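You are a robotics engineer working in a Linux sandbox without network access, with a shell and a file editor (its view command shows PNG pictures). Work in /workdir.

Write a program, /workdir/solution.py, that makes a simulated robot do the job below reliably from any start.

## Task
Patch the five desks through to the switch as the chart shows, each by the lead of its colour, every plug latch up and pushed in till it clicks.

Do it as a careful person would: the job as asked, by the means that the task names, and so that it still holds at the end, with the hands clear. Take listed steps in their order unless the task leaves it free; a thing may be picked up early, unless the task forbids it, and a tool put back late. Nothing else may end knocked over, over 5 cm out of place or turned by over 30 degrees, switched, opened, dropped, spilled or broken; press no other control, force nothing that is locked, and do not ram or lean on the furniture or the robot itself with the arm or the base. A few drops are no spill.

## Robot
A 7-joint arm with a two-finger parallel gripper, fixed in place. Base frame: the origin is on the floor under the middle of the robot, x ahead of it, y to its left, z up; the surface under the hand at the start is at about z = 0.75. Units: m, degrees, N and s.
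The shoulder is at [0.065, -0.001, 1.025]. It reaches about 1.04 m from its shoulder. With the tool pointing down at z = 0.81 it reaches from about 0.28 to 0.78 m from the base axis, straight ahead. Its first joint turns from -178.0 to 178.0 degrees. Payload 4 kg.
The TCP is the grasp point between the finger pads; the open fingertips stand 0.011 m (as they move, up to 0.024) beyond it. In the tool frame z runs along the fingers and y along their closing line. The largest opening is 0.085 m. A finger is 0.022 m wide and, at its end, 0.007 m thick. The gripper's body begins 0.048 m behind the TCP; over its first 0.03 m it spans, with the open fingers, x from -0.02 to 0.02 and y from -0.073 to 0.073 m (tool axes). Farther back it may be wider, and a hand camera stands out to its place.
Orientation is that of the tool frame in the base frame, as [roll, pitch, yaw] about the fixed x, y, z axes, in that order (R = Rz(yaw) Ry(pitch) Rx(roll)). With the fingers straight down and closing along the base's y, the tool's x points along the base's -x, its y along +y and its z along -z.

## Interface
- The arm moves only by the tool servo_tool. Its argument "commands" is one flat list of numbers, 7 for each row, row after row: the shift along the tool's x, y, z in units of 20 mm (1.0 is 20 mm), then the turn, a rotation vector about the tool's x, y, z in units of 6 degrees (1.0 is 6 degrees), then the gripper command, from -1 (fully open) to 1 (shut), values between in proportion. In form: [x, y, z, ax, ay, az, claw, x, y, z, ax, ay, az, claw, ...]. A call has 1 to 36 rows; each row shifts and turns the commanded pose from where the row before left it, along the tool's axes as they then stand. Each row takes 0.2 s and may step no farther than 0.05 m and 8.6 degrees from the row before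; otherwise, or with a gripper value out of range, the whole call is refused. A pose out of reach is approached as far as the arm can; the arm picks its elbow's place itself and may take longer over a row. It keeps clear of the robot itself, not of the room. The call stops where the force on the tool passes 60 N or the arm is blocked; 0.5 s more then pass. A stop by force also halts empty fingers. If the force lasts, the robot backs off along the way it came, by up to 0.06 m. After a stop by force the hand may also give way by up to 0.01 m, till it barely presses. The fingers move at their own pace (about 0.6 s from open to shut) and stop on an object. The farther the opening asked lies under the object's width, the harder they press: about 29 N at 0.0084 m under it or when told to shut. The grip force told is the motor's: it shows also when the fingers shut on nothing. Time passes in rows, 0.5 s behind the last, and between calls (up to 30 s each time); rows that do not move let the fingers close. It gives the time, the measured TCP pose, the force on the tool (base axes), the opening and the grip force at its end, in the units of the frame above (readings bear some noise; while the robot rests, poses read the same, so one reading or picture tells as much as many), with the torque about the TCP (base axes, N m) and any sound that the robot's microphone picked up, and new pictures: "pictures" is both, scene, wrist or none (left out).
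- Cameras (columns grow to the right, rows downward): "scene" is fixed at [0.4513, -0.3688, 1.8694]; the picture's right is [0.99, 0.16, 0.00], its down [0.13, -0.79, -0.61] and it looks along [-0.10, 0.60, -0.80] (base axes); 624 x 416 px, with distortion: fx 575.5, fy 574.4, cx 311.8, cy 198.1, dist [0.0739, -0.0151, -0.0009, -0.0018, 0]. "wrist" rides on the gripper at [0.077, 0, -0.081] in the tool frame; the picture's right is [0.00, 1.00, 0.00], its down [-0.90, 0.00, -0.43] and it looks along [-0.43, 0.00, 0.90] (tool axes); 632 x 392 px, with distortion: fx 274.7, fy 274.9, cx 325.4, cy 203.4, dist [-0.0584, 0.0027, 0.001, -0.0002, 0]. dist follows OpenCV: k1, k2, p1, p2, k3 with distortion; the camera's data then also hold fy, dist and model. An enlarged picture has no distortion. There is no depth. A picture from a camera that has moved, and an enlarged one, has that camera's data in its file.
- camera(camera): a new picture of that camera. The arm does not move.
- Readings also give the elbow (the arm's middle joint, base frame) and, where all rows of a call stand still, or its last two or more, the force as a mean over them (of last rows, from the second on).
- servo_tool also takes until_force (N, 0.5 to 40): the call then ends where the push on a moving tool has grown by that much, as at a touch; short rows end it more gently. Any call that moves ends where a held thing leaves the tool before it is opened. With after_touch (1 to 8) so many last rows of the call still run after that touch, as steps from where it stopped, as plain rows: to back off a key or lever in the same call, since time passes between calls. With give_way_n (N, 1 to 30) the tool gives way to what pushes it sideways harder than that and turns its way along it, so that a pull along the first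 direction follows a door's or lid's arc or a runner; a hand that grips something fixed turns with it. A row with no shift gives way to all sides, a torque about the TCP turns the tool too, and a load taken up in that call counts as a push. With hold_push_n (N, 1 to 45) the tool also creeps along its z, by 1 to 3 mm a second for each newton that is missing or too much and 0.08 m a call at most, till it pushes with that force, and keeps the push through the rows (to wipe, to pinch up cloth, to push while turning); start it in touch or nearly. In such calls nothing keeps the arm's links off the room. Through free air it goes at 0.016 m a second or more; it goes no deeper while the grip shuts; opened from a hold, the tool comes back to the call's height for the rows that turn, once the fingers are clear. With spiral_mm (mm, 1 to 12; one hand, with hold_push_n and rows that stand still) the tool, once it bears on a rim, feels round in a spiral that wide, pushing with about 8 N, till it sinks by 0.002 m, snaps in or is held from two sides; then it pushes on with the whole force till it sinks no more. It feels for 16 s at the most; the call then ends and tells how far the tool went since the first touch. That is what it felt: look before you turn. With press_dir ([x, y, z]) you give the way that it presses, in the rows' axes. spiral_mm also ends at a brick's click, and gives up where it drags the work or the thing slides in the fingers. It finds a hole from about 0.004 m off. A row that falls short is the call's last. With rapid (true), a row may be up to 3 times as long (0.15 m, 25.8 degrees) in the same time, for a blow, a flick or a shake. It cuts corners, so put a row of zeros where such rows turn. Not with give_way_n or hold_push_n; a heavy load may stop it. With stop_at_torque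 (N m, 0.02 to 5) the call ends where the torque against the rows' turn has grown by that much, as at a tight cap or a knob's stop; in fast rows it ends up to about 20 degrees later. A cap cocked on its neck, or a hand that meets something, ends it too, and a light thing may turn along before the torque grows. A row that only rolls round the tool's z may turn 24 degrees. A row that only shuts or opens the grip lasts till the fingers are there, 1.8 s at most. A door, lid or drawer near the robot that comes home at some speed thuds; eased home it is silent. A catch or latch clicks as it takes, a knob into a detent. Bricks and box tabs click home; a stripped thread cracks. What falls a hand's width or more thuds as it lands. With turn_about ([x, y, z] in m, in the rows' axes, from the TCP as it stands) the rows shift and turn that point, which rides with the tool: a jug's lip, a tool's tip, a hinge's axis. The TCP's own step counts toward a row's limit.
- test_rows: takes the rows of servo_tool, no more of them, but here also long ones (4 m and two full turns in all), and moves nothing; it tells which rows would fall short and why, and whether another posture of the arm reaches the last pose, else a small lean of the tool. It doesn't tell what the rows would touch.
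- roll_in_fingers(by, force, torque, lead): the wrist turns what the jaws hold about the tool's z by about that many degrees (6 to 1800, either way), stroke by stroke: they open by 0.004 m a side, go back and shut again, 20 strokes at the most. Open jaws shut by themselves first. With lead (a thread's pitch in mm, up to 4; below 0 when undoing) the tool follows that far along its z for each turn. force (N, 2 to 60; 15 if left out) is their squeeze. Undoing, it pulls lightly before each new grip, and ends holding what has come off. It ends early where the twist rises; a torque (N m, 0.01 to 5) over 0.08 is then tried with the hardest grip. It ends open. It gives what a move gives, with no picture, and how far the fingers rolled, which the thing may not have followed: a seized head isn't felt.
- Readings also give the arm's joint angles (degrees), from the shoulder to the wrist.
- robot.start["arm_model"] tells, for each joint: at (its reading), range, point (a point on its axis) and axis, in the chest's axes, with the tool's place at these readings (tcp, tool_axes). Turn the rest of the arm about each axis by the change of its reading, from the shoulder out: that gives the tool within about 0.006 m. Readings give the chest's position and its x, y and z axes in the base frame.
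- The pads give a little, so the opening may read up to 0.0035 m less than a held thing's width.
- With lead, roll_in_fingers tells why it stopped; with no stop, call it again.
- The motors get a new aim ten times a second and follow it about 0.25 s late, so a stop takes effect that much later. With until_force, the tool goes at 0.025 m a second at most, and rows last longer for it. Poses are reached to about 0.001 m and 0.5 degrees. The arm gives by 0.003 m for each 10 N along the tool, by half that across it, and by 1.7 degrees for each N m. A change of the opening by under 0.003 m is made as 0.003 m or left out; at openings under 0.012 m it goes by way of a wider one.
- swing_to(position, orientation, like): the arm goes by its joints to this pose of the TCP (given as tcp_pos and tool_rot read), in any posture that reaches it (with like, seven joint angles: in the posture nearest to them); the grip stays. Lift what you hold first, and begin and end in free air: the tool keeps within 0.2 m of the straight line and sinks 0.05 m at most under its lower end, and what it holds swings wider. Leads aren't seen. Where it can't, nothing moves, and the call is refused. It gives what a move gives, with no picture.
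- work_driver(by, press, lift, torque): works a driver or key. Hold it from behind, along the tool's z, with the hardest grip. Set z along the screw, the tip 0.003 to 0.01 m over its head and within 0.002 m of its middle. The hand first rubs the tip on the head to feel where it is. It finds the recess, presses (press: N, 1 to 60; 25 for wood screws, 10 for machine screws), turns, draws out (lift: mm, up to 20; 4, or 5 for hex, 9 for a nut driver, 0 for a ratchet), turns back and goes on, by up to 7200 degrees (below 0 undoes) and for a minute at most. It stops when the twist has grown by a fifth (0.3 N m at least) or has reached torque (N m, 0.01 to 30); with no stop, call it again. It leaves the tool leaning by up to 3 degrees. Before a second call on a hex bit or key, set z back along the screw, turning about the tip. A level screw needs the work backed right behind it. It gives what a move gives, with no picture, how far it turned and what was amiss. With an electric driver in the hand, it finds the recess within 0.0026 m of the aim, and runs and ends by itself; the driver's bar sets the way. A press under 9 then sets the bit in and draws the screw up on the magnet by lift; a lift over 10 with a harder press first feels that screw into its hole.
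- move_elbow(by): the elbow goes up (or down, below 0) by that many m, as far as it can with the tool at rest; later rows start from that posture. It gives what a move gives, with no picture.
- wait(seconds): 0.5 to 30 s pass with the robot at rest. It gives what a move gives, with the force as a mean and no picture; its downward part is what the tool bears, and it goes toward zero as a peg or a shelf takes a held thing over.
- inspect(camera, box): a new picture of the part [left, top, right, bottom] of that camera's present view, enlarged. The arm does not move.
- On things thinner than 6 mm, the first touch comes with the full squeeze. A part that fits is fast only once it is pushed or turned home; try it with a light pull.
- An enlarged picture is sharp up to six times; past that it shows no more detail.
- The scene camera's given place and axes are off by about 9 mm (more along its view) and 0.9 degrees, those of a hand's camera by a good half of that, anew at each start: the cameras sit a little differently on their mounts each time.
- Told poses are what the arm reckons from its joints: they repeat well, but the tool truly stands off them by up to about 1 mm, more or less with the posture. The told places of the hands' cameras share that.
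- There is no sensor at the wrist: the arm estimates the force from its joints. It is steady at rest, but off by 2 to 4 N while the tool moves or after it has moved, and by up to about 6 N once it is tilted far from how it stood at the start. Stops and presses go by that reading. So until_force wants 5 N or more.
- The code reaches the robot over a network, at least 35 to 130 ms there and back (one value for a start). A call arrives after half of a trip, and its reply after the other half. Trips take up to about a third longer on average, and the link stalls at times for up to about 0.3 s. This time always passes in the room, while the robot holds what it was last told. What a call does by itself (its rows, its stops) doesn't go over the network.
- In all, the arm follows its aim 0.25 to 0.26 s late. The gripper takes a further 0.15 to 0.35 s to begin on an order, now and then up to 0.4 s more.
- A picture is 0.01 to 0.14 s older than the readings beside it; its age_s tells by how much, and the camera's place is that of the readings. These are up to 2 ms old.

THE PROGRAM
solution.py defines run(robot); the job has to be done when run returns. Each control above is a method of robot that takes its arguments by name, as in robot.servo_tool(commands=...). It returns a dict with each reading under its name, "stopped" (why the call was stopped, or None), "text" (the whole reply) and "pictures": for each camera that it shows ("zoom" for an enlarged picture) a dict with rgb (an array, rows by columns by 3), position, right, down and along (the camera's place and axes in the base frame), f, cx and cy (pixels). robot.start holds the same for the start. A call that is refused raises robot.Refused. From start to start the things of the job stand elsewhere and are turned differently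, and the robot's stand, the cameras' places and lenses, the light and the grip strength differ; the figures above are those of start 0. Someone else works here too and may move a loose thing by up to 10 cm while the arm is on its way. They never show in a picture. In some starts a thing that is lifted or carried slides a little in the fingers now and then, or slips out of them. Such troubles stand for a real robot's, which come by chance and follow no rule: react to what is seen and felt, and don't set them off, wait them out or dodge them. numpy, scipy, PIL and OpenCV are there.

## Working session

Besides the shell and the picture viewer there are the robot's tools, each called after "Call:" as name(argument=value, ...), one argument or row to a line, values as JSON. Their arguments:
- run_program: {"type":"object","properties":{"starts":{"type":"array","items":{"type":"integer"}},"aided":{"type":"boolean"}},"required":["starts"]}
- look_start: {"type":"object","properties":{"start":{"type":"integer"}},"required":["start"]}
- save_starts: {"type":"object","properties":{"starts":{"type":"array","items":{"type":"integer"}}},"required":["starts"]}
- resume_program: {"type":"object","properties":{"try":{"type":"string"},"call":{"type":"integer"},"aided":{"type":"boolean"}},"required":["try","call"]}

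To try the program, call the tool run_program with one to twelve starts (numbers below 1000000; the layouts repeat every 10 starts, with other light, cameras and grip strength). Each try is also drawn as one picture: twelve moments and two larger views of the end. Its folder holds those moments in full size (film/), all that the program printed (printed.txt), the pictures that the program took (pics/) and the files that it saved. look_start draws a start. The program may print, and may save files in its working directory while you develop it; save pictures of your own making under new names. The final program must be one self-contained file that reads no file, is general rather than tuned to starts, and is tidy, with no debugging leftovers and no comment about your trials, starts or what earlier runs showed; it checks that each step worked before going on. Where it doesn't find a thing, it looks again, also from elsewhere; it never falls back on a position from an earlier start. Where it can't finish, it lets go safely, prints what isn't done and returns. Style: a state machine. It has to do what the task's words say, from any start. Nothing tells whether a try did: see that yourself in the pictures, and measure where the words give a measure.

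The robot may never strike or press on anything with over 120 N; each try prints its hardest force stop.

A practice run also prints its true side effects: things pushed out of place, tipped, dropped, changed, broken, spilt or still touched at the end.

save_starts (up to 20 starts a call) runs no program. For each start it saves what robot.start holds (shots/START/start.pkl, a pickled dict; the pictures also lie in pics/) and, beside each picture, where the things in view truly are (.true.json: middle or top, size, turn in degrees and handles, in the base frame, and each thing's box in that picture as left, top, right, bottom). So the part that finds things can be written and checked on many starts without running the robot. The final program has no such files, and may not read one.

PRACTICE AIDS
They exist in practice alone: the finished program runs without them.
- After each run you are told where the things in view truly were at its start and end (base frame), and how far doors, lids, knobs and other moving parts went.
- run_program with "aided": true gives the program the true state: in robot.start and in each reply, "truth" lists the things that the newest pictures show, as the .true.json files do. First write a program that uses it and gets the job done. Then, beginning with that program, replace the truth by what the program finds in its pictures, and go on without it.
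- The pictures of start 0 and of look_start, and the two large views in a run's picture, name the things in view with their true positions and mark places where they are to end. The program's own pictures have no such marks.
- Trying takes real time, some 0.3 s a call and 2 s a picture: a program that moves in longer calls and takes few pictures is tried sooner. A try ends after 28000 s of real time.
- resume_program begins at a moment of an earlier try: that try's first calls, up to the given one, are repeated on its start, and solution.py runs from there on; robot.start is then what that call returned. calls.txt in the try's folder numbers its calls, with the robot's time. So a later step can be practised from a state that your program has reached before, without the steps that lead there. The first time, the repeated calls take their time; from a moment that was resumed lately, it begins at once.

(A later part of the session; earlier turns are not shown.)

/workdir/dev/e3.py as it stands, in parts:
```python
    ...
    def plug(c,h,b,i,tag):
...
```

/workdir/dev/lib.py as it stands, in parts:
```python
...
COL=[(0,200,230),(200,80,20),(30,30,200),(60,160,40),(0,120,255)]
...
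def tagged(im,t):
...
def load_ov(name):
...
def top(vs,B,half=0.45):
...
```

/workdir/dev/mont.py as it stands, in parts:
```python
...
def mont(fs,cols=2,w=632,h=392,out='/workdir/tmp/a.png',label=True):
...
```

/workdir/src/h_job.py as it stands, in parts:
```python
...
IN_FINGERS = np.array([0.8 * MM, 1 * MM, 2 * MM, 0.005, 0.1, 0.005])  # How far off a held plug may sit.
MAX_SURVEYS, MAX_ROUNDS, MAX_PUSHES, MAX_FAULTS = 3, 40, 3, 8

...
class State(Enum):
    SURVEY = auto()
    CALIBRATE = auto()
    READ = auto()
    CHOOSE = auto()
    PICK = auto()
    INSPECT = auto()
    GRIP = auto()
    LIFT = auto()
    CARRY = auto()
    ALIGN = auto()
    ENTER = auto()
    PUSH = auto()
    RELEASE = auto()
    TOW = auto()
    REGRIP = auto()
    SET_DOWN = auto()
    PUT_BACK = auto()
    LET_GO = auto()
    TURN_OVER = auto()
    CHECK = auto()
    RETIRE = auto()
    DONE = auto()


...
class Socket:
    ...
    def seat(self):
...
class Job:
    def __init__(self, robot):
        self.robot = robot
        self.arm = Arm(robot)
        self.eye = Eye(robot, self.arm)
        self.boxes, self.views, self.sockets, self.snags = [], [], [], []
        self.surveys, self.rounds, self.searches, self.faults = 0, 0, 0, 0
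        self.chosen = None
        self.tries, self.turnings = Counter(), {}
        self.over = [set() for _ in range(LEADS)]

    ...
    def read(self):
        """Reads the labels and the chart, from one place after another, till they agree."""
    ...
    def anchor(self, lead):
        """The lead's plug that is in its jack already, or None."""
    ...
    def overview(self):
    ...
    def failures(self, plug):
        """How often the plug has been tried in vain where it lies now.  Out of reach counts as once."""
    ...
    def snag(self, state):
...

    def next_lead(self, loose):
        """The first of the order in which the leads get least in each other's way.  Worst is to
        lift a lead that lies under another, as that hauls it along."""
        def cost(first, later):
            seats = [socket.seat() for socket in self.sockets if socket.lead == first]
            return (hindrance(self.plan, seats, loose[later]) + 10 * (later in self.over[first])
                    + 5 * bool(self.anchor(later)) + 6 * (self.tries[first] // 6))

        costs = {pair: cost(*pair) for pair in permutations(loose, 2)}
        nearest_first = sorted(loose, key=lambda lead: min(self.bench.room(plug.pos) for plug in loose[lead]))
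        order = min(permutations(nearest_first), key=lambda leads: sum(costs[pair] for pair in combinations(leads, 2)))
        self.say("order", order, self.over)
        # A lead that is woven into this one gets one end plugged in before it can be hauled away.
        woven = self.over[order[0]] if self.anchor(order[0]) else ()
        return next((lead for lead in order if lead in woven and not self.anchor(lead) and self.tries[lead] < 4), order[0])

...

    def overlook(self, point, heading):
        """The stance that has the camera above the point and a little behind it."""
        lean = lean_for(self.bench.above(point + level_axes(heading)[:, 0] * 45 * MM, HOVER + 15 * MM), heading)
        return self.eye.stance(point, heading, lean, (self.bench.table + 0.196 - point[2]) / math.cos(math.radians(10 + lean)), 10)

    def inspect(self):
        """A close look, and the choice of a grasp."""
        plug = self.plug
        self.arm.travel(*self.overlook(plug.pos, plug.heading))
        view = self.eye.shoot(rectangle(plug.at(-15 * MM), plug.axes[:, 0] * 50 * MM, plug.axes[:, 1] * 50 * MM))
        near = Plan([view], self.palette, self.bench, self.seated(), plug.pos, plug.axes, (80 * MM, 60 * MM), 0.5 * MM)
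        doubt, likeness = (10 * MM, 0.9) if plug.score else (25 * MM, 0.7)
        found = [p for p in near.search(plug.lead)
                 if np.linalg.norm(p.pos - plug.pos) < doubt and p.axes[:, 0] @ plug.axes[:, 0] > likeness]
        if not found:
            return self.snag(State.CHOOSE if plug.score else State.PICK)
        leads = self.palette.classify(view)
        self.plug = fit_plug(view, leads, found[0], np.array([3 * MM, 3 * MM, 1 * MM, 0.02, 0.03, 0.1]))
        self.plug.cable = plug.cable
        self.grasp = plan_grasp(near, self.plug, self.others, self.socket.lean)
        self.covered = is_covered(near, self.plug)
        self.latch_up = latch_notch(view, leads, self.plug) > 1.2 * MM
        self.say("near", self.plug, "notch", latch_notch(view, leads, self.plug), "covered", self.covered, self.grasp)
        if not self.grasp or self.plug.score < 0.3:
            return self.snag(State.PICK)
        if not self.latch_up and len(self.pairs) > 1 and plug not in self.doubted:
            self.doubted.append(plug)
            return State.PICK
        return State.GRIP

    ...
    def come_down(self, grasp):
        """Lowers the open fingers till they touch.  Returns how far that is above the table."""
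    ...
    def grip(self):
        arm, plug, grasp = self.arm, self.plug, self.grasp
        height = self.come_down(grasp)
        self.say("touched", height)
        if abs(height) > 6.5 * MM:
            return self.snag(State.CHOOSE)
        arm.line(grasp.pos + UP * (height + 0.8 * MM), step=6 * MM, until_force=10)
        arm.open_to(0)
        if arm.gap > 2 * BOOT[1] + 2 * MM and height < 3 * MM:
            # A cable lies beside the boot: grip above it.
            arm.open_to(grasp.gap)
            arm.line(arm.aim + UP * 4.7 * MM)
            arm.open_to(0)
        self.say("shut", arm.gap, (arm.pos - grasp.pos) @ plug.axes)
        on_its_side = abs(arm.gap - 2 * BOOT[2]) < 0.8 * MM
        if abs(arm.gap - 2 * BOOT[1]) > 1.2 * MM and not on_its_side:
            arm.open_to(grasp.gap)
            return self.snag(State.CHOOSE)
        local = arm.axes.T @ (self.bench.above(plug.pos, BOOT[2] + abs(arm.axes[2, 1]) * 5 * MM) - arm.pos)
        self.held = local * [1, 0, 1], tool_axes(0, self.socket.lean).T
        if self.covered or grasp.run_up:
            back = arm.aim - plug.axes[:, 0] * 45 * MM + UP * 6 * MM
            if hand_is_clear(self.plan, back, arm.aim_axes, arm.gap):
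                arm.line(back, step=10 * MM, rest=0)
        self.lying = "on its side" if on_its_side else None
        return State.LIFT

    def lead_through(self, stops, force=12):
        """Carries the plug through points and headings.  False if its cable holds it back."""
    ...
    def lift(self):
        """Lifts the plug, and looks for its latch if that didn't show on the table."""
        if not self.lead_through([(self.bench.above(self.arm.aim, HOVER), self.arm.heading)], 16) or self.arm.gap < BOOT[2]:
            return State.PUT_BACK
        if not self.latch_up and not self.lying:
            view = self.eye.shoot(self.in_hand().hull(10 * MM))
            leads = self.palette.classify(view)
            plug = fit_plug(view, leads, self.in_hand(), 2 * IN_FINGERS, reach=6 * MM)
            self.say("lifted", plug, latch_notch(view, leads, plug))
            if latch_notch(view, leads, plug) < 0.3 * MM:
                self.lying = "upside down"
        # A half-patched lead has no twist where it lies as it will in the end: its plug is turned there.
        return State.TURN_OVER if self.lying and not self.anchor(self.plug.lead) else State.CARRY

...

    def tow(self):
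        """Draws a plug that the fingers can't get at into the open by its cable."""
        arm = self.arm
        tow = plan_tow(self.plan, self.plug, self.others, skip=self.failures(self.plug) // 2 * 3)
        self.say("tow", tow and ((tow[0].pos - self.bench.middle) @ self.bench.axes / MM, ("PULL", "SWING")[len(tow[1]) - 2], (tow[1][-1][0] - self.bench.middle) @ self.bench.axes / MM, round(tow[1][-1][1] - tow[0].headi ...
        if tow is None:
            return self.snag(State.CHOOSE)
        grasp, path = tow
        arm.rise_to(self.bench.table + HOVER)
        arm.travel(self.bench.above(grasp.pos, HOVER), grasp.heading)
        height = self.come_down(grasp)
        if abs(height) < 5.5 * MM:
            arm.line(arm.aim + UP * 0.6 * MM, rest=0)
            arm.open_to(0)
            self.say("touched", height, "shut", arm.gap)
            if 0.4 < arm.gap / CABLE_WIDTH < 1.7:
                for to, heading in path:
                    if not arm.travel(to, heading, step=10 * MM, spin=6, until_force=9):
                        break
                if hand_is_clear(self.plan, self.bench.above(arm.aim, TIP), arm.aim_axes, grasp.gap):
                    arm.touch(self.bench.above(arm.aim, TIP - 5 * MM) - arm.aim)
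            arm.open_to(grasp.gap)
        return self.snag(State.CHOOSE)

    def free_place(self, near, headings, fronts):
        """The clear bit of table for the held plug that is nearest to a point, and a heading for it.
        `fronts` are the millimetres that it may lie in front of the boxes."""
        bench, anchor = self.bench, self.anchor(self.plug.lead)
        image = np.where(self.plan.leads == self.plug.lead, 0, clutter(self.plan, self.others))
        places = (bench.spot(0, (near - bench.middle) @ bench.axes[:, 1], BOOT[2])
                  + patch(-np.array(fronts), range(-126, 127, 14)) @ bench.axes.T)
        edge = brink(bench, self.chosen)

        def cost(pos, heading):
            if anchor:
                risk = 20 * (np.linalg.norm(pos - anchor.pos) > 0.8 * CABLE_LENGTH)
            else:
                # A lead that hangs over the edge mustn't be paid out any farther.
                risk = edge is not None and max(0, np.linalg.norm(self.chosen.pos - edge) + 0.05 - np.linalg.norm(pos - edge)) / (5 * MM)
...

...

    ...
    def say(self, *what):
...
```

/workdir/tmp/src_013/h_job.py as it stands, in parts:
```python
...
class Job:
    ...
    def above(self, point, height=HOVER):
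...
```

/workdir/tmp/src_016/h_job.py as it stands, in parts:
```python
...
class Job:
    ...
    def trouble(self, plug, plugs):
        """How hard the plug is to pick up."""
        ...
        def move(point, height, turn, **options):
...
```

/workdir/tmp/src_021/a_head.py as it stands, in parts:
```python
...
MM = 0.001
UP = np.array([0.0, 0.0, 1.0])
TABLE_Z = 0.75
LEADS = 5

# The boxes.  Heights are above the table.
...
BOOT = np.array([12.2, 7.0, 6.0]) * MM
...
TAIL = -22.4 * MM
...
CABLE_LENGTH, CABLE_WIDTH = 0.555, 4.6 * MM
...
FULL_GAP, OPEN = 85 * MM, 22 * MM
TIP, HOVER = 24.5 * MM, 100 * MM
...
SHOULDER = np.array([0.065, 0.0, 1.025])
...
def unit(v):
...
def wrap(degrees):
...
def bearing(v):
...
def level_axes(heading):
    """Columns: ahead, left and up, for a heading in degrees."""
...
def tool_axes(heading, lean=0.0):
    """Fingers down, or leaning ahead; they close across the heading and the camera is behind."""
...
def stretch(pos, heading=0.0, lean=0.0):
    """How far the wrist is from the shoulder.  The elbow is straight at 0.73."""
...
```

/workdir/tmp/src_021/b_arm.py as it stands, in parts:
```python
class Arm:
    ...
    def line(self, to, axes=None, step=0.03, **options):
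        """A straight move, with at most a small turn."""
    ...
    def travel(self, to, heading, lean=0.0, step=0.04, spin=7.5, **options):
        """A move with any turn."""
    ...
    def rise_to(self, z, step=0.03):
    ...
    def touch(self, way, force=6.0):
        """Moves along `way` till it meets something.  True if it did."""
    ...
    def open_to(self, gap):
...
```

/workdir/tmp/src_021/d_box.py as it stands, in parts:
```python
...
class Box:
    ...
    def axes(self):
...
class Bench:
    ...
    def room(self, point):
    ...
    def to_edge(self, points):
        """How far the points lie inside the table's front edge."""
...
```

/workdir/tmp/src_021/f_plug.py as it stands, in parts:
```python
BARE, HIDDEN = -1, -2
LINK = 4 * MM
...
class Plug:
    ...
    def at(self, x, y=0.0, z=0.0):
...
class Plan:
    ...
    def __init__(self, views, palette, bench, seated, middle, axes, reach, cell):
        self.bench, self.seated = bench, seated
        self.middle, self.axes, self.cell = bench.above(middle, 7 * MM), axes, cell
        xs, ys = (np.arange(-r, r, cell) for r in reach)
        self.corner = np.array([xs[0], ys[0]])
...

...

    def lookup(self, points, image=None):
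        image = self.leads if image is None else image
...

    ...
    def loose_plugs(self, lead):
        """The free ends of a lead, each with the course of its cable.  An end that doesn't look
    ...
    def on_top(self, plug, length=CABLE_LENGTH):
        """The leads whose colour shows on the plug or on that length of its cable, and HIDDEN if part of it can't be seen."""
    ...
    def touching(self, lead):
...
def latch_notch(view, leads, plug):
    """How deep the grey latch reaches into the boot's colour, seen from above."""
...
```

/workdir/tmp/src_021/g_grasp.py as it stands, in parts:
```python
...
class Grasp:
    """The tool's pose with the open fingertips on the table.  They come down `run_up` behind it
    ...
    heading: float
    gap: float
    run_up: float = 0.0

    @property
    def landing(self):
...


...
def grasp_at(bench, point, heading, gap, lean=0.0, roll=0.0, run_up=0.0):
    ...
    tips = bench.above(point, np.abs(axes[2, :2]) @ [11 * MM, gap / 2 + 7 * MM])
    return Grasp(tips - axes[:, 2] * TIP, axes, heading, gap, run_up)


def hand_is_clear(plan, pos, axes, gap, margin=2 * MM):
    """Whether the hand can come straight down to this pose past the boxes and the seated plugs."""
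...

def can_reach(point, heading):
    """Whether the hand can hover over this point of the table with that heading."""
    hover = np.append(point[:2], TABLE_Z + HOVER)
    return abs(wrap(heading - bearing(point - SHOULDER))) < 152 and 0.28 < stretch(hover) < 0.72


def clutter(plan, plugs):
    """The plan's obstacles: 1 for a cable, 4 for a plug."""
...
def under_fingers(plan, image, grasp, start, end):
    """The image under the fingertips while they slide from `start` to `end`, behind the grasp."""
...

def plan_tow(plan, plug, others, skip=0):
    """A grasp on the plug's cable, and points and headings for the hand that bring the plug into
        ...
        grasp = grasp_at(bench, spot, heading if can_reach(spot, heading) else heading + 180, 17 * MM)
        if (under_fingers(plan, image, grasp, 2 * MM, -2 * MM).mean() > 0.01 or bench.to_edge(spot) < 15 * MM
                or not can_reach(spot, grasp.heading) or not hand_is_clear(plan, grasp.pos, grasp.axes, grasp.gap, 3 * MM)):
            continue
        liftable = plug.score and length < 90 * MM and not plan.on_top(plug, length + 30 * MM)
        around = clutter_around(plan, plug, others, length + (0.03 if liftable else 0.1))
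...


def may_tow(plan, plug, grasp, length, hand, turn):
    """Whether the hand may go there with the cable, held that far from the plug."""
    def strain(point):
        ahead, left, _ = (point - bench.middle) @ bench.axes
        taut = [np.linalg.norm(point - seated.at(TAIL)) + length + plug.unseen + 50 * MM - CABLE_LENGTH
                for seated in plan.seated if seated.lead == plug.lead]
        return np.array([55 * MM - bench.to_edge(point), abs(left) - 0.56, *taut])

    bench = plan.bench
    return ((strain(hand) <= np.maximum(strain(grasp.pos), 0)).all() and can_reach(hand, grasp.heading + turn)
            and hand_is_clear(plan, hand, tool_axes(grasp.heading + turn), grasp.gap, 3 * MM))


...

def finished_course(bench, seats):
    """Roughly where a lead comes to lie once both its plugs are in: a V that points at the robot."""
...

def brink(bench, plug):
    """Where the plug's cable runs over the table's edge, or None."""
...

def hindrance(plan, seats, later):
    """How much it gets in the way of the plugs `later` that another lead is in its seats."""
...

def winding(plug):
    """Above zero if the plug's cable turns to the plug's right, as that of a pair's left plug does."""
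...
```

View /workdir/tmp/a.png

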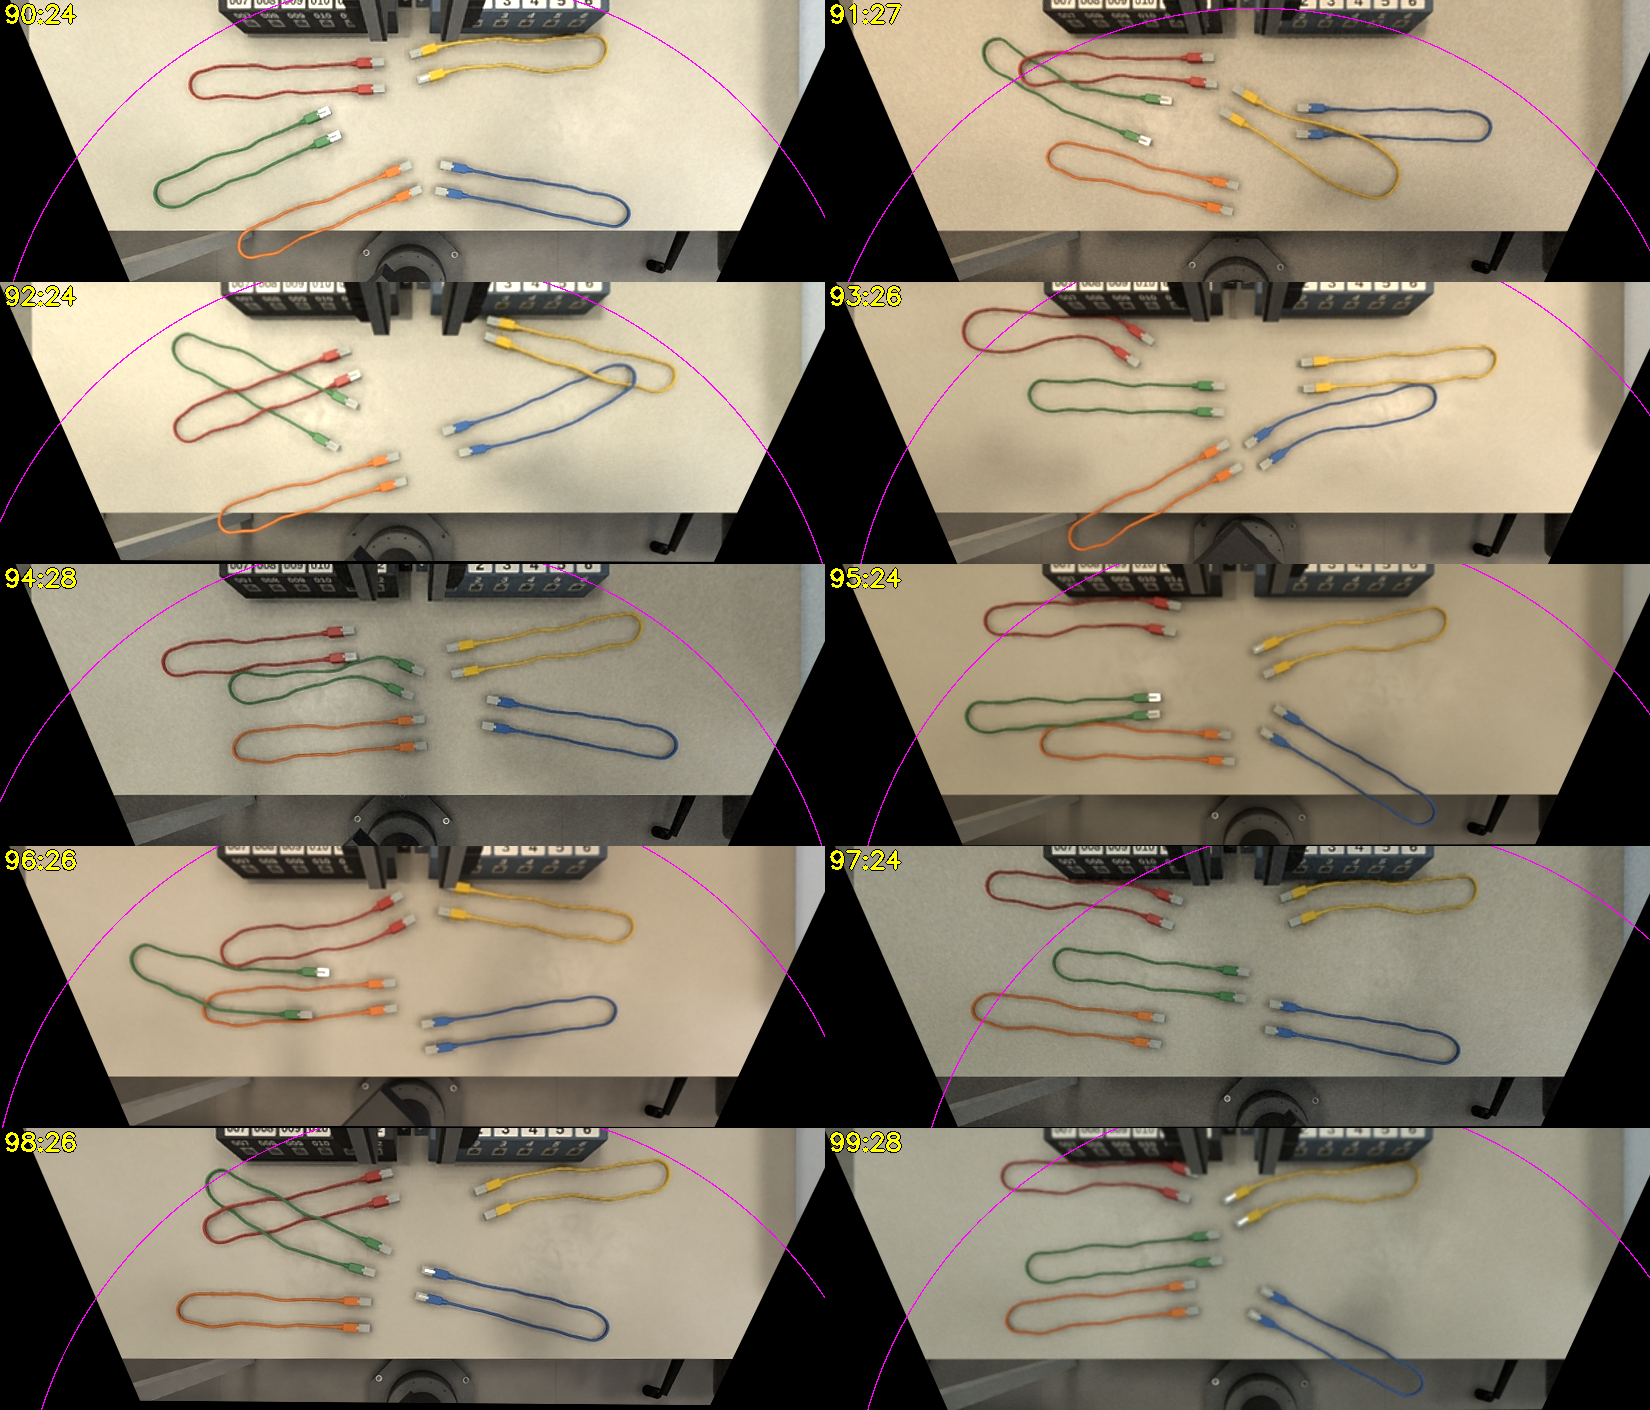

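```bash
cd /workdir && python3 dev/t17.py 021_start90:-1 021_start92:-1 021_start93:-1 021_start96:-1 021_start98:-1 021_start99:-1 021_start88:-1 021_start89:-1; (python3 dev/mk.py 021_start{88,89,90,91,92,93,94,95,96,97,98,99} >/dev/null 2>&1 &)
```

```text
(no output)
```

View /workdir/tmp/a.png

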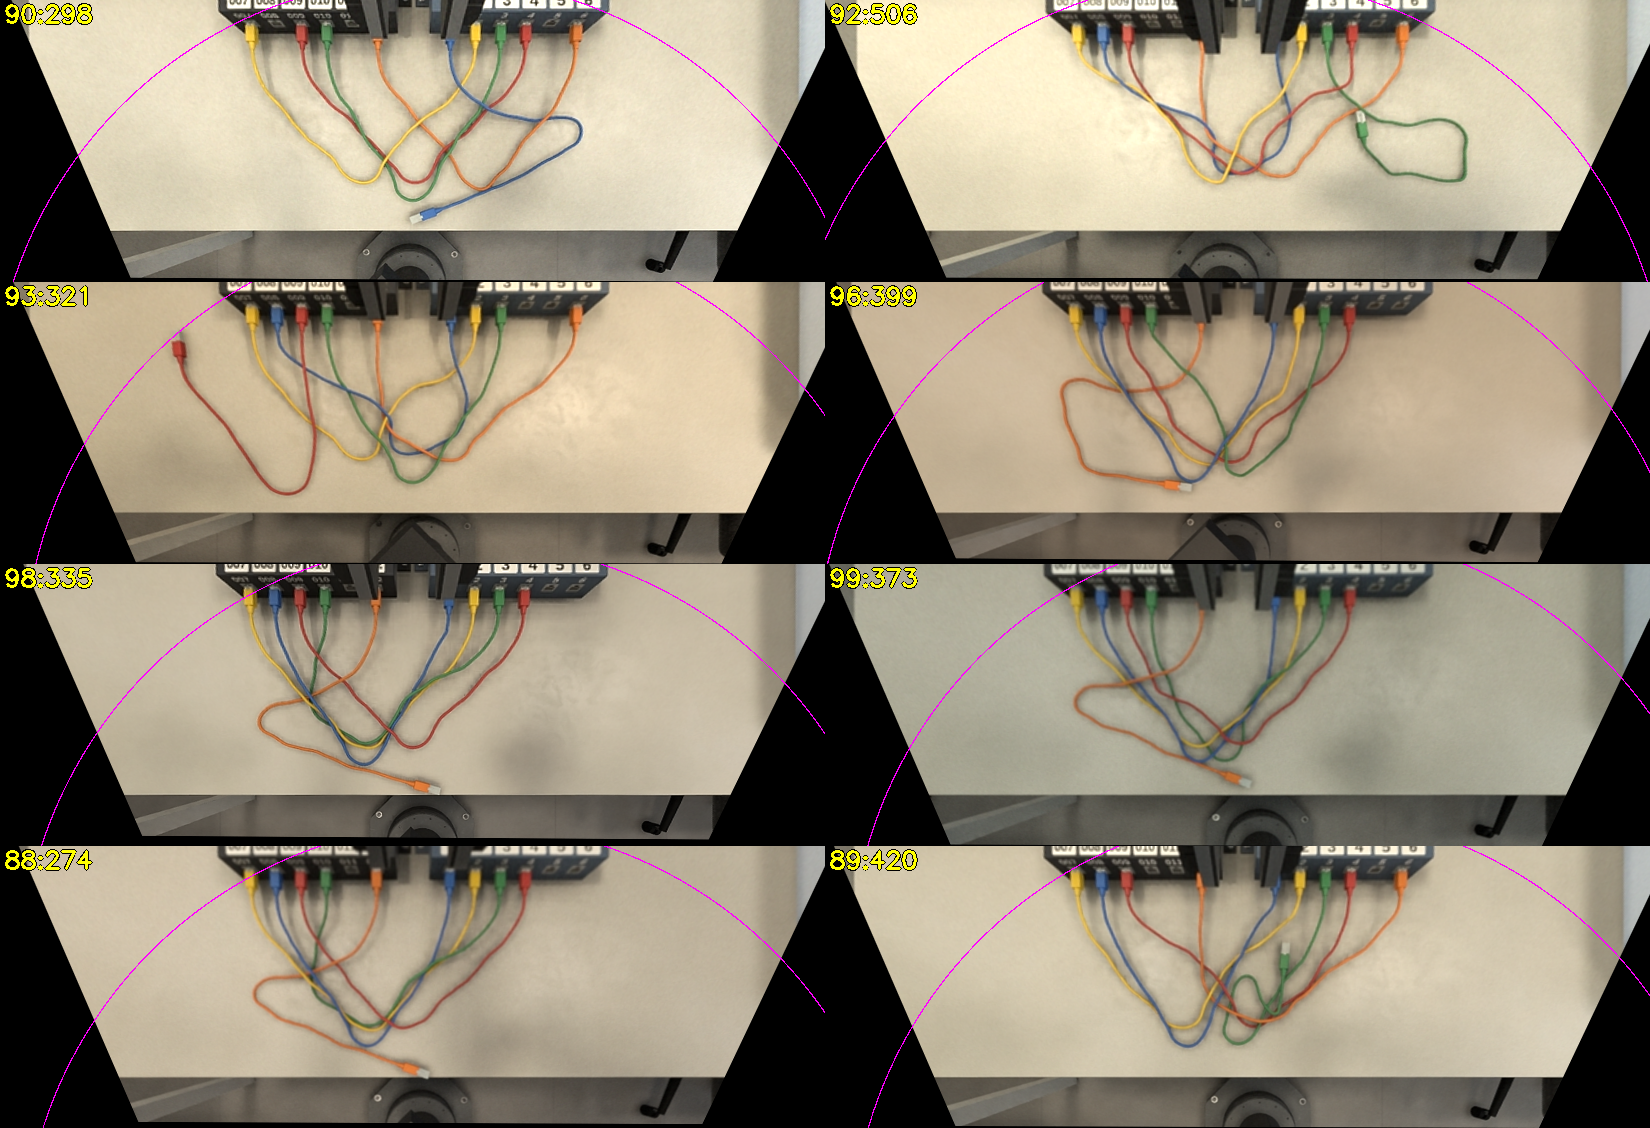

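```bash
cd /workdir && python3 - <<'EOF'
import re
p='src/g_grasp.py';s=open(p).read()
s=s.replace('''    gap: float
    run_up: float = 0.0
''','''    gap: float
    lean: float
    run_up: float
''').replace("return Grasp(tips - axes[:, 2] * TIP, axes, heading, gap, run_up)","return Grasp(tips - axes[:, 2] * TIP, axes, heading, gap, lean, run_up)")
s=s.replace('''def can_reach(point, heading):
    """Whether the hand can hover over this point of the table with that heading."""
    hover = np.append(point[:2], TABLE_Z + HOVER)
    return abs(wrap(heading - bearing(point - SHOULDER))) < 152 and 0.28 < stretch(hover) < 0.72
''','''def can_reach(point, heading, lean=0.0):
    """Whether the hand can hover over this point of the table with that heading."""
    hover = np.append(point[:2], TABLE_Z + HOVER)
    return abs(wrap(heading - bearing(point - SHOULDER))) < 152 and 0.28 < stretch(hover, heading, lean) < 0.72
''')
s=s.replace('''        if (under_fingers(plan, image, grasp, 2 * MM, -2 * MM).mean() > 0.01 or bench.to_edge(spot) < 15 * MM
                or not can_reach(spot, grasp.heading) or not hand_is_clear(plan, grasp.pos, grasp.axes, grasp.gap, 3 * MM)):
            continue
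''','''        if not can_pinch(plan, image, grasp):
            continue
''')
s=s.replace('''def plan_tow(plan, plug, others, skip=0):''','''def can_pinch(plan, image, grasp):
    """Whether the fingers get down on either side of a cable."""
    return (under_fingers(plan, image, grasp, 2 * MM, -2 * MM).mean() <= 0.01 and plan.bench.to_edge(grasp.pos) > 15 * MM
            and can_reach(grasp.pos, grasp.heading, grasp.lean) and hand_is_clear(plan, grasp.pos, grasp.axes, grasp.gap, 3 * MM))


def plan_tow(plan, plug, others, skip=0):''')
s=s.replace('''        return np.array([55 * MM - bench.to_edge(point), abs(left) - 0.56, *taut])

    bench = plan.bench
    return ((strain(hand) <= np.maximum(strain(grasp.pos), 0)).all() and can_reach(hand, grasp.heading + turn)
            and hand_is_clear(plan, hand, tool_axes(grasp.heading + turn), grasp.gap, 3 * MM))
''','''        return np.array([45 * MM - bench.to_edge(point), abs(left) - WORKING_WIDTH / 2, *taut])

    bench, heading = plan.bench, grasp.heading + turn
    return ((strain(hand) <= np.maximum(strain(grasp.pos), 0)).all() and can_reach(hand, heading, grasp.lean)
            and hand_is_clear(plan, hand, tool_axes(heading, grasp.lean), grasp.gap, 3 * MM))
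''').replace("        ahead, left, _ = (point - bench.middle) @ bench.axes\n        taut","        left = (point - bench.middle) @ bench.axes[:, 1]\n        taut")
a=s.index('def finished_course');b=s.index('def brink');c=s.index('def hindrance');d=s.index('def winding')
s=s[:a]+s[b:c]+'''def winding(plug, twin):
    """Above zero for a pair's left plug: its cable turns to its right, and its twin lies there."""
    ways = np.diff(plug.cable[::4], axis=0)
    turn = wrap(np.diff(np.degrees(np.arctan2(ways[:, 1], ways[:, 0])))).sum()
    return turn + 60 * unit(plug.pos - twin.pos) @ plug.axes[:, 1]


@dataclass(eq=False)
class Siding:
    """Where a lead's loose plugs wait for their turn, and the leads that it lies on there.  With a
    grasp and a path, the lead has to be drawn there by its bend."""
    spots: np.ndarray
    beneath: set
    cost: float
    grasp: Grasp = None
    path: list = None


def hemmed_in(plan, pos, heading):
    grasp = grasp_at(plan.bench, pos, heading, OPEN)
    return not (can_reach(pos, heading) and plan.bench.to_edge(pos) > 15 * MM and hand_is_clear(plan, grasp.pos, grasp.axes, OPEN))


def grasp_bend(plan, image, plugs, lean):
    """A grasp on the middle of a free lead's cable, or None."""
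    cable, between = max((plug.cable for plug in plugs), key=len), (plugs[0].pos + plugs[1].pos) / 2
    links = range(round(0.38 * CABLE_LENGTH / LINK), min(round(0.62 * CABLE_LENGTH / LINK), len(cable) - 3))
    if len(cable) * LINK < 0.55 * CABLE_LENGTH:
        return None
    bend = max(links, key=lambda k: np.linalg.norm(cable[k] - between))
    for k, gap in product(sorted(links, key=lambda k: abs(k - bend))[:11], (28 * MM, 20 * MM)):
        way = cable[k + 2] - cable[k - 2]
        grasp = grasp_at(plan.bench, cable[k], bearing(way * np.sign(way @ (cable[k] - SHOULDER))), gap, lean)
        if can_pinch(plan, image, grasp):
            return grasp
    return None


def plan_sidings(plan, plugs, others):
    """The places that a free lead can be drawn to by its bend, its plugs trailing side by side."""
    lead, image, sidings = plugs[0].lead, clutter(plan, plugs + others), []
    foreign = np.float32((plan.solid >= 0) & (plan.solid != lead))
    in_the_way, beside = (cv2.dilate(foreign, np.ones((round(width / plan.cell),) * 2)) for width in (14 * MM, 40 * MM))
    for grasp in filter(None, (grasp_bend(plan, image, plugs, lean) for lean in (0, 24))):
        start = np.array([plug.pos for plug in plugs])
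        origin = plan.bench.above(grasp.pos, BOOT[2])
        lengths, outward = np.linalg.norm(start - origin, axis=1, keepdims=True), bearing(origin - start.mean(0))
        for angle in range(-60, 61, 15):
            way, spots, turn = level_axes(outward + angle)[:, 0], start, 0
            cost = 1 + abs(angle) / 45 + grasp.lean / 48
            for n in range(1, 31):
                bend, hand = origin + way * n * 10 * MM, grasp.pos + way * n * 10 * MM
                spots = bend + (spots - bend) * lengths / np.linalg.norm(spots - bend, axis=1, keepdims=True)
                turn = wrap(bearing(bend - spots.mean(0)) - outward)
                cost += 0.03 + 0.3 * plan.lookup(spots, in_the_way).sum()
                if not may_tow(plan, plugs[0], grasp, 0, hand, turn):
                    break
                if n >= 4 and n % 2 == 0:
                    under = plan.lookup(np.linspace(spots, bend, 150), plan.solid)
                    beneath = set(under[under >= 0].tolist()) - {lead}
                    poor = sum(6 * hemmed_in(plan, spot, bearing(spot - bend)) + 2 * plan.lookup(spot, beside) for spot in spots)
                    path = [(grasp.pos + UP * 30 * MM, grasp.heading), (hand + UP * 30 * MM, grasp.heading + turn)]
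                    sidings.append(Siding(spots, beneath, cost + poor + len(beneath), grasp, path))
    return sidings


def exposure(bench, seats, spots):
    """How much a lead in these seats gets in the way of plugs at these spots.  It comes to lie in
    a V that points at the robot, and covers them or shuts them in."""
    right, left = sorted(((seat.at(TAIL) - bench.middle) @ bench.axes[:, :2] for seat in seats), key=lambda tail: tail[1])
    sag = np.array([0.92 * math.sqrt(max(CABLE_LENGTH ** 2 - np.sum((left - right) ** 2), 0)) / 2, 0])
    corners = np.array([right, right - 0.2 * sag, (left + right) / 2 - sag, left - 0.2 * sag, left])
    course = np.linspace(corners[:-1], corners[1:], 20).reshape(-1, 2)
    spots = (spots - bench.middle) @ bench.axes[:, :2]
    distance = np.linalg.norm(spots[..., None, :] - course, axis=-1).min(-1)
    inside = spots[..., 0] > np.interp(spots[..., 1], corners[1:4, 1], corners[1:4, 0], math.inf, math.inf)
    return np.interp(np.where(inside, -distance, distance) / MM, [-60, -30, 15, 55], [3, 6, 6, 0]).sum(-1)
'''
open(p,'w').write(s)

p='src/a_head.py';s=open(p).read()
s=s.replace("LEADS = 5\n","WORKING_WIDTH = 1.06\nLEADS = 5\n")
open(p,'w').write(s)

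p='src/f_plug.py';s=open(p).read()
s=s.replace("        self.bench, self.seated = bench, seated\n","        self.bench, self.seated, self.seen_from = bench, seated, views[0].pos\n")
s=s.replace('''    def lookup(self, points, image=None):''','''    def parallax(self, point):
        """How far a cable that lies on the table is from where the plan has it."""
        sight = point - self.seen_from
        return sight * [1, 1, 0] * (self.bench.table + CABLE_WIDTH / 2 - self.middle[2]) / sight[2]

    def lookup(self, points, image=None):''')
open(p,'w').write(s)

p='src/h_job.py';s=open(p).read()
s=s.replace("    CHOOSE = auto()\n","    CHOOSE = auto()\n    SHUNT = auto()\n")
s=s.replace("MAX_SURVEYS, MAX_ROUNDS, MAX_PUSHES, MAX_FAULTS = 3, 40, 3, 8","MAX_SURVEYS, MAX_ROUNDS, MAX_SHUNTS, MAX_PUSHES, MAX_FAULTS = 3, 45, 3, 3, 8")
s=s.replace("self.tries, self.turnings = Counter(), {}","self.tries, self.shunts, self.turnings = Counter(), Counter(), {}")
a=s.index('    def next_lead');b=s.index('    def overlook')
s=s[:a]+'''    def sidings(self, lead, plugs):
        """Where the lead may wait: first where it lies, then where it can be drawn to."""
        poor = sum(6 * bool(hemmed_in(self.plan, plug.pos, plug.heading) or self.failures(plug)) for plug in plugs)
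        beneath = {other for other in range(LEADS) if lead in self.over[other]}
        sidings = [Siding(np.resize([plug.pos for plug in plugs], (2, 3)), beneath, poor)]
        if len(plugs) == 2 and self.shunts[lead] < MAX_SHUNTS:
            burden = set.union(*map(self.plan.on_top, plugs)) - {HIDDEN}
            for siding in plan_sidings(self.plan, plugs, [plug for plug in self.loose if plug.lead != lead]):
                siding.cost += 3 * len(burden) + 2 * self.shunts[lead]
                sidings.append(siding)
        return sidings

    def schedule(self, loose):
        """The order in which the leads get least in each other's way, and for each lead the places
        where it may wait, the best first.  Worst is to lift a lead that lies under another."""
        def hindrance(first, later):
            seats = [socket.seat() for socket in self.sockets if socket.lead == first]
            weight = 1 + any(brink(self.bench, plug) is not None for plug in loose[later])
            return (weight * exposure(self.bench, seats, np.array([siding.spots for siding in sidings[later]]))
                    + [10 * (first in siding.beneath) for siding in sidings[later]]
                    + 8 * bool(self.anchor(later)) + 12 * (self.tries[first] // 6))

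        def costs(order):
            return [sum((hindrances[first, lead] for first in order[:k]), efforts[lead]) for k, lead in enumerate(order)]

        sidings = {lead: self.sidings(lead, plugs) for lead, plugs in loose.items()}
        efforts = {lead: np.array([siding.cost for siding in sidings[lead]]) for lead in loose}
        hindrances = {pair: hindrance(*pair) for pair in permutations(loose, 2)}
        nearest_first = sorted(loose, key=lambda lead: min(self.bench.room(plug.pos) for plug in loose[lead]))
        order = min(permutations(nearest_first), key=lambda order: sum(map(np.min, costs(order))))
        self.say("order", order, [round(float(np.min(c)), 1) for c in costs(order)], [round(float(c[0]), 1) for c in costs(order)], self.over)
        return {lead: [sidings[lead][k] for k in np.argsort(cost)] for lead, cost in zip(order, costs(order))}

    def choose(self):
        self.rounds += 1
        empty = [socket for socket in self.sockets if not socket.filled]
        if not empty or self.rounds > MAX_ROUNDS:
            return State.CHECK
        self.plan = self.overview()
        loose = {lead: self.plan.loose_plugs(lead) for lead in {socket.lead for socket in empty}}
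        self.searches = 0 if all(loose.values()) else self.searches + 1
        loose = {lead: plugs for lead, plugs in loose.items() if plugs}
        if not loose:
            return State.CHOOSE
        self.loose, self.doubted = [plug for plugs in loose.values() for plug in plugs], []
        for lead, plugs in loose.items():
            # A crossing that was seen once counts for as long as the two leads touch.
            self.over[lead] = self.over[lead].union(*map(self.plan.on_top, plugs)) & self.plan.touching(lead) & set(loose)
        order = self.schedule(loose)
        moves = [(lead, sidings[0]) for lead, sidings in order.items() if sidings[0].path]
        if moves:
            self.move = min(moves, key=lambda move: (len(self.over[move[0]]), move[1].cost))
            return State.SHUNT
        # A lead that is woven into a half-patched one gets one end plugged in before it can be hauled away.
        first = next(iter(order))
        woven = self.over[first] if self.anchor(first) else ()
        lead = next((lead for lead in order if lead in woven and not self.anchor(lead) and self.tries[lead] < 4), first)
        self.tries[lead] += 1
        self.move = next(((lead, siding) for siding in order[lead] if siding.path), None)
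        plugs, sockets = loose[lead], sorted((s for s in empty if s.lead == lead), key=lambda s: -bearing(s.box.foot))
        # The left plug of a pair goes to the left box, so that the lead isn't crossed.
        if len(plugs) == 2:
            self.pairs = list(zip(max(permutations(plugs), key=lambda pair: winding(*pair)), sockets))
        else:
            self.pairs = list(product(plugs, sockets))
        return State.PICK

    def shunt(self):
        """Draws a lead by its bend to where the patched ones won't come to lie on its plugs."""
        lead, siding = self.move
        self.shunts[lead] += 1
        self.say("shunt", lead, (siding.grasp.pos - self.bench.middle) @ self.bench.axes / MM, (siding.path[-1][0] - self.bench.middle) @ self.bench.axes / MM, round(siding.path[-1][1] - siding.grasp.heading), siding.grasp.lean, (siding.spots - self.bench.middle) @ self.bench.axes[:, :2] / MM)
        self.drag(siding.grasp, siding.path)
        return State.CHOOSE

    def pick(self):
        """Of the lead's plugs, the one that gives least trouble.  Else the one whose jack is nearer
        to the cable, as that leaves the other plug where it lies."""
        self.plug, self.socket = min(self.pairs, key=lambda pair: (
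            self.failures(pair[0]), not pair[0].score, pair[0] in self.doubted,
            np.linalg.norm(pair[0].cable.mean(0) - pair[1].seat().pos)))
        self.chosen, self.others = self.plug, [plug for plug in self.loose if plug is not self.plug]
        self.pinned = bool(self.over[self.plug.lead] or self.plan.on_top(self.plug, 0.1))
        if self.failures(self.plug) % 2:
            return State.SHUNT if self.move else State.TOW
        return State.INSPECT

'''+s[b:]
s=s.replace('''        self.latch_up = latch_notch(view, leads, self.plug) > 1.2 * MM
        self.say("near", self.plug, "notch", latch_notch(view, leads, self.plug), "covered", self.covered, self.grasp)
''','''        notch = latch_notch(view, leads, self.plug)
        self.lying = "upside down" if notch < 0.6 * MM and not self.covered else None
        self.say("near", self.plug, "notch", notch, "covered", self.covered, self.grasp)
''').replace("if not self.latch_up and len(self.pairs) > 1 and plug not in self.doubted:","if notch < 1.2 * MM and len(self.pairs) > 1 and plug not in self.doubted:")
s=s.replace('''        self.lying = "on its side" if on_its_side else None
''','''        self.lying = "on its side" if on_its_side else self.lying
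''')
a=s.index('        """Lifts the plug, and looks for');b=s.index('        # A half-patched lead has no twist')
s=s[:a]+'''        if not self.lead_through([(self.bench.above(self.arm.aim, HOVER), self.arm.heading)], 16) or self.arm.gap < BOOT[2]:
            return State.PUT_BACK
'''+s[b:]
a=s.index('    def tow(self):');b=s.index('    def free_place')
s=s[:a]+'''    def tow(self):
        """Draws a plug that the fingers can't get at into the open by its cable."""
        tow = plan_tow(self.plan, self.plug, self.others, skip=self.failures(self.plug) // 2 * 3)
        self.say("tow", tow and ((tow[0].pos - self.bench.middle) @ self.bench.axes / MM, ("PULL", "SWING")[len(tow[1]) - 2], (tow[1][-1][0] - self.bench.middle) @ self.bench.axes / MM, round(tow[1][-1][1] - tow[0].heading)))
        if tow:
            self.drag(*tow)
        return self.snag(State.CHOOSE)

    def drag(self, grasp, path):
        """Takes hold of a cable, leads it along the path and lays it down."""
        arm, bench = self.arm, self.bench
        grasp.pos += self.plan.parallax(grasp.pos)
        arm.rise_to(bench.table + HOVER)
        arm.travel(bench.above(grasp.pos, HOVER), grasp.heading, grasp.lean)
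        height = self.come_down(grasp)
        if abs(height) < 5.5 * MM:
            arm.line(arm.aim + UP * 0.6 * MM, rest=0)
            arm.open_to(0)
            self.say("touched", height, "shut", arm.gap)
            if 0.4 < arm.gap / CABLE_WIDTH < 1.7:
                for to, heading in path:
                    if not arm.travel(to, heading, grasp.lean, step=10 * MM, spin=6, until_force=9):
                        break
                down = np.append(arm.aim[:2], grasp.pos[2])
                if hand_is_clear(self.plan, down, arm.aim_axes, grasp.gap):
                    arm.touch(down - UP * 5 * MM - arm.aim)
            arm.open_to(grasp.gap)

'''+s[b:]
open(p,'w').write(s)
EOF
cat > dev/t7.py <<'EOF'
exec(open('/workdir/dev/lib.py').read())
import os
ims=[]
for r in sys.argv[1:]:
    name=r if os.path.exists(f'/workdir/tmp/ov/{r}.pkl') else sorted(os.path.basename(f)[:-4] for f in glob.glob(f'/workdir/tmp/ov/{r}_*.pkl'))[0]
    pl,socks,T,vs=load_ov(name);t0=time.process_time()
    j=Job.__new__(Job);j.plan=pl;j.bench=pl.bench;j.sockets=socks;j.snags=[];j.tries=Counter();j.shunts=Counter();j.over=[set() for _ in range(5)];j.rounds=0;j.searches=0;out=[];j.say=lambda *w:out.append(w)
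    keep={}
    def sched(l,j=j): keep['o']=Job.schedule(j,l);return keep['o']
    j.schedule=sched
    j.overview=lambda:pl;st=j.choose();t1=time.process_time()
    print(name[9:],''.join('YBRGO'[k] for k in out[0][1]),out[0][2],out[0][3],st.name,j.move and 'YBRGO'[j.move[0]],{k:sum(s.path is not None for s in v) for k,v in keep['o'].items()},f'{t1-t0:.1f}')
    im,px=top(vs,pl.bench.boxes,0.6)
    for lead,sd in keep['o'].items():
        s=sd[0]
        if s.path:
            cv2.polylines(im,[px([p for p,h in s.path]).astype(np.int32)],False,(0,0,0),2)
            cv2.polylines(im,[px([s.spots[0],s.path[-1][0],s.spots[1]]).astype(np.int32)],False,COL[lead],1)
            for q in px(s.spots): cv2.circle(im,tuple(q.astype(int)),8,COL[lead],2)
    ims.append(tagged(im,name[9:]+' '+''.join('YBRGO'[k] for k in out[0][1])))
mont(ims,2,800,267)
EOF
ls tmp/ov | grep -c ^021; python3 dev/t7.py 021_start{90,91,92,93,94,95,96,97,98,99}
```

```text
215
90_024 OGRYB [0.0, 0.0, 1.7, 11.1, 1.7] [0.0, 0.0, 24.1, 24.0, 17.3] SHUNT R {4: 0, 3: 32, 2: 110, 0: 128, 1: 74} 2.0
91_027 RGYBO [6.0, 6.3, 6.0, 7.0, 1.5] [6.0, 16.0, 12.0, 17.1, 24.5] SHUNT O {2: 101, 3: 12, 0: 97, 1: 86, 4: 124} 2.1
92_024 OGBYR [0.0, 0.0, 17.4, 19.0, 11.8] [0.0, 0.0, 17.4, 37.9, 34.0] SHUNT Y {4: 0, 3: 50, 1: 0, 0: 77, 2: 91} 2.0
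93_026 OGRYB [0.0, 1.2, 3.3, 12.7, 2.7] [0.0, 6.3, 15.0, 28.8, 32.6] SHUNT G {4: 0, 3: 120, 2: 19, 0: 98, 1: 178} 2.1
94_028 RGYBO [0.0, 1.6, 1.9, 0.5, 1.5] [0.0, 7.3, 20.2, 0.5, 39.5] SHUNT O {2: 99, 3: 158, 0: 74, 1: 49, 4: 106} 2.2
95_024 BRGYO [0.0, 3.0, 3.2, 1.9, 4.4] [0.0, 12.0, 11.3, 26.2, 34.9] SHUNT Y {1: 0, 2: 43, 3: 51, 0: 139, 4: 99} 2.0
96_026 ORGYB [0.0, 1.6, 6.6, 9.4, 1.5] [0.0, 18.0, 10.7, 24.4, 18.4] SHUNT B {4: 0, 2: 153, 3: 49, 0: 145, 1: 147} 2.2
97_024 GRYBO [0.0, 3.3, 2.9, 1.5, 1.6] [0.0, 18.0, 24.1, 7.7, 6.0] SHUNT B {3: 66, 2: 15, 0: 114, 1: 72, 4: 14} 2.0
98_026 GBRYO [0.0, 1.6, 11.3, 2.8, 1.2] [0.0, 12.0, 28.0, 29.1, 19.9] SHUNT O {3: 31, 1: 78, 2: 110, 0: 69, 4: 69} 2.0
99_028 BRGYO [0.0, 3.3, 1.9, 2.4, 1.3] [0.0, 12.0, 18.2, 22.1, 27.7] SHUNT O {1: 0, 2: 47, 3: 108, 0: 133, 4: 58} 2.0
```

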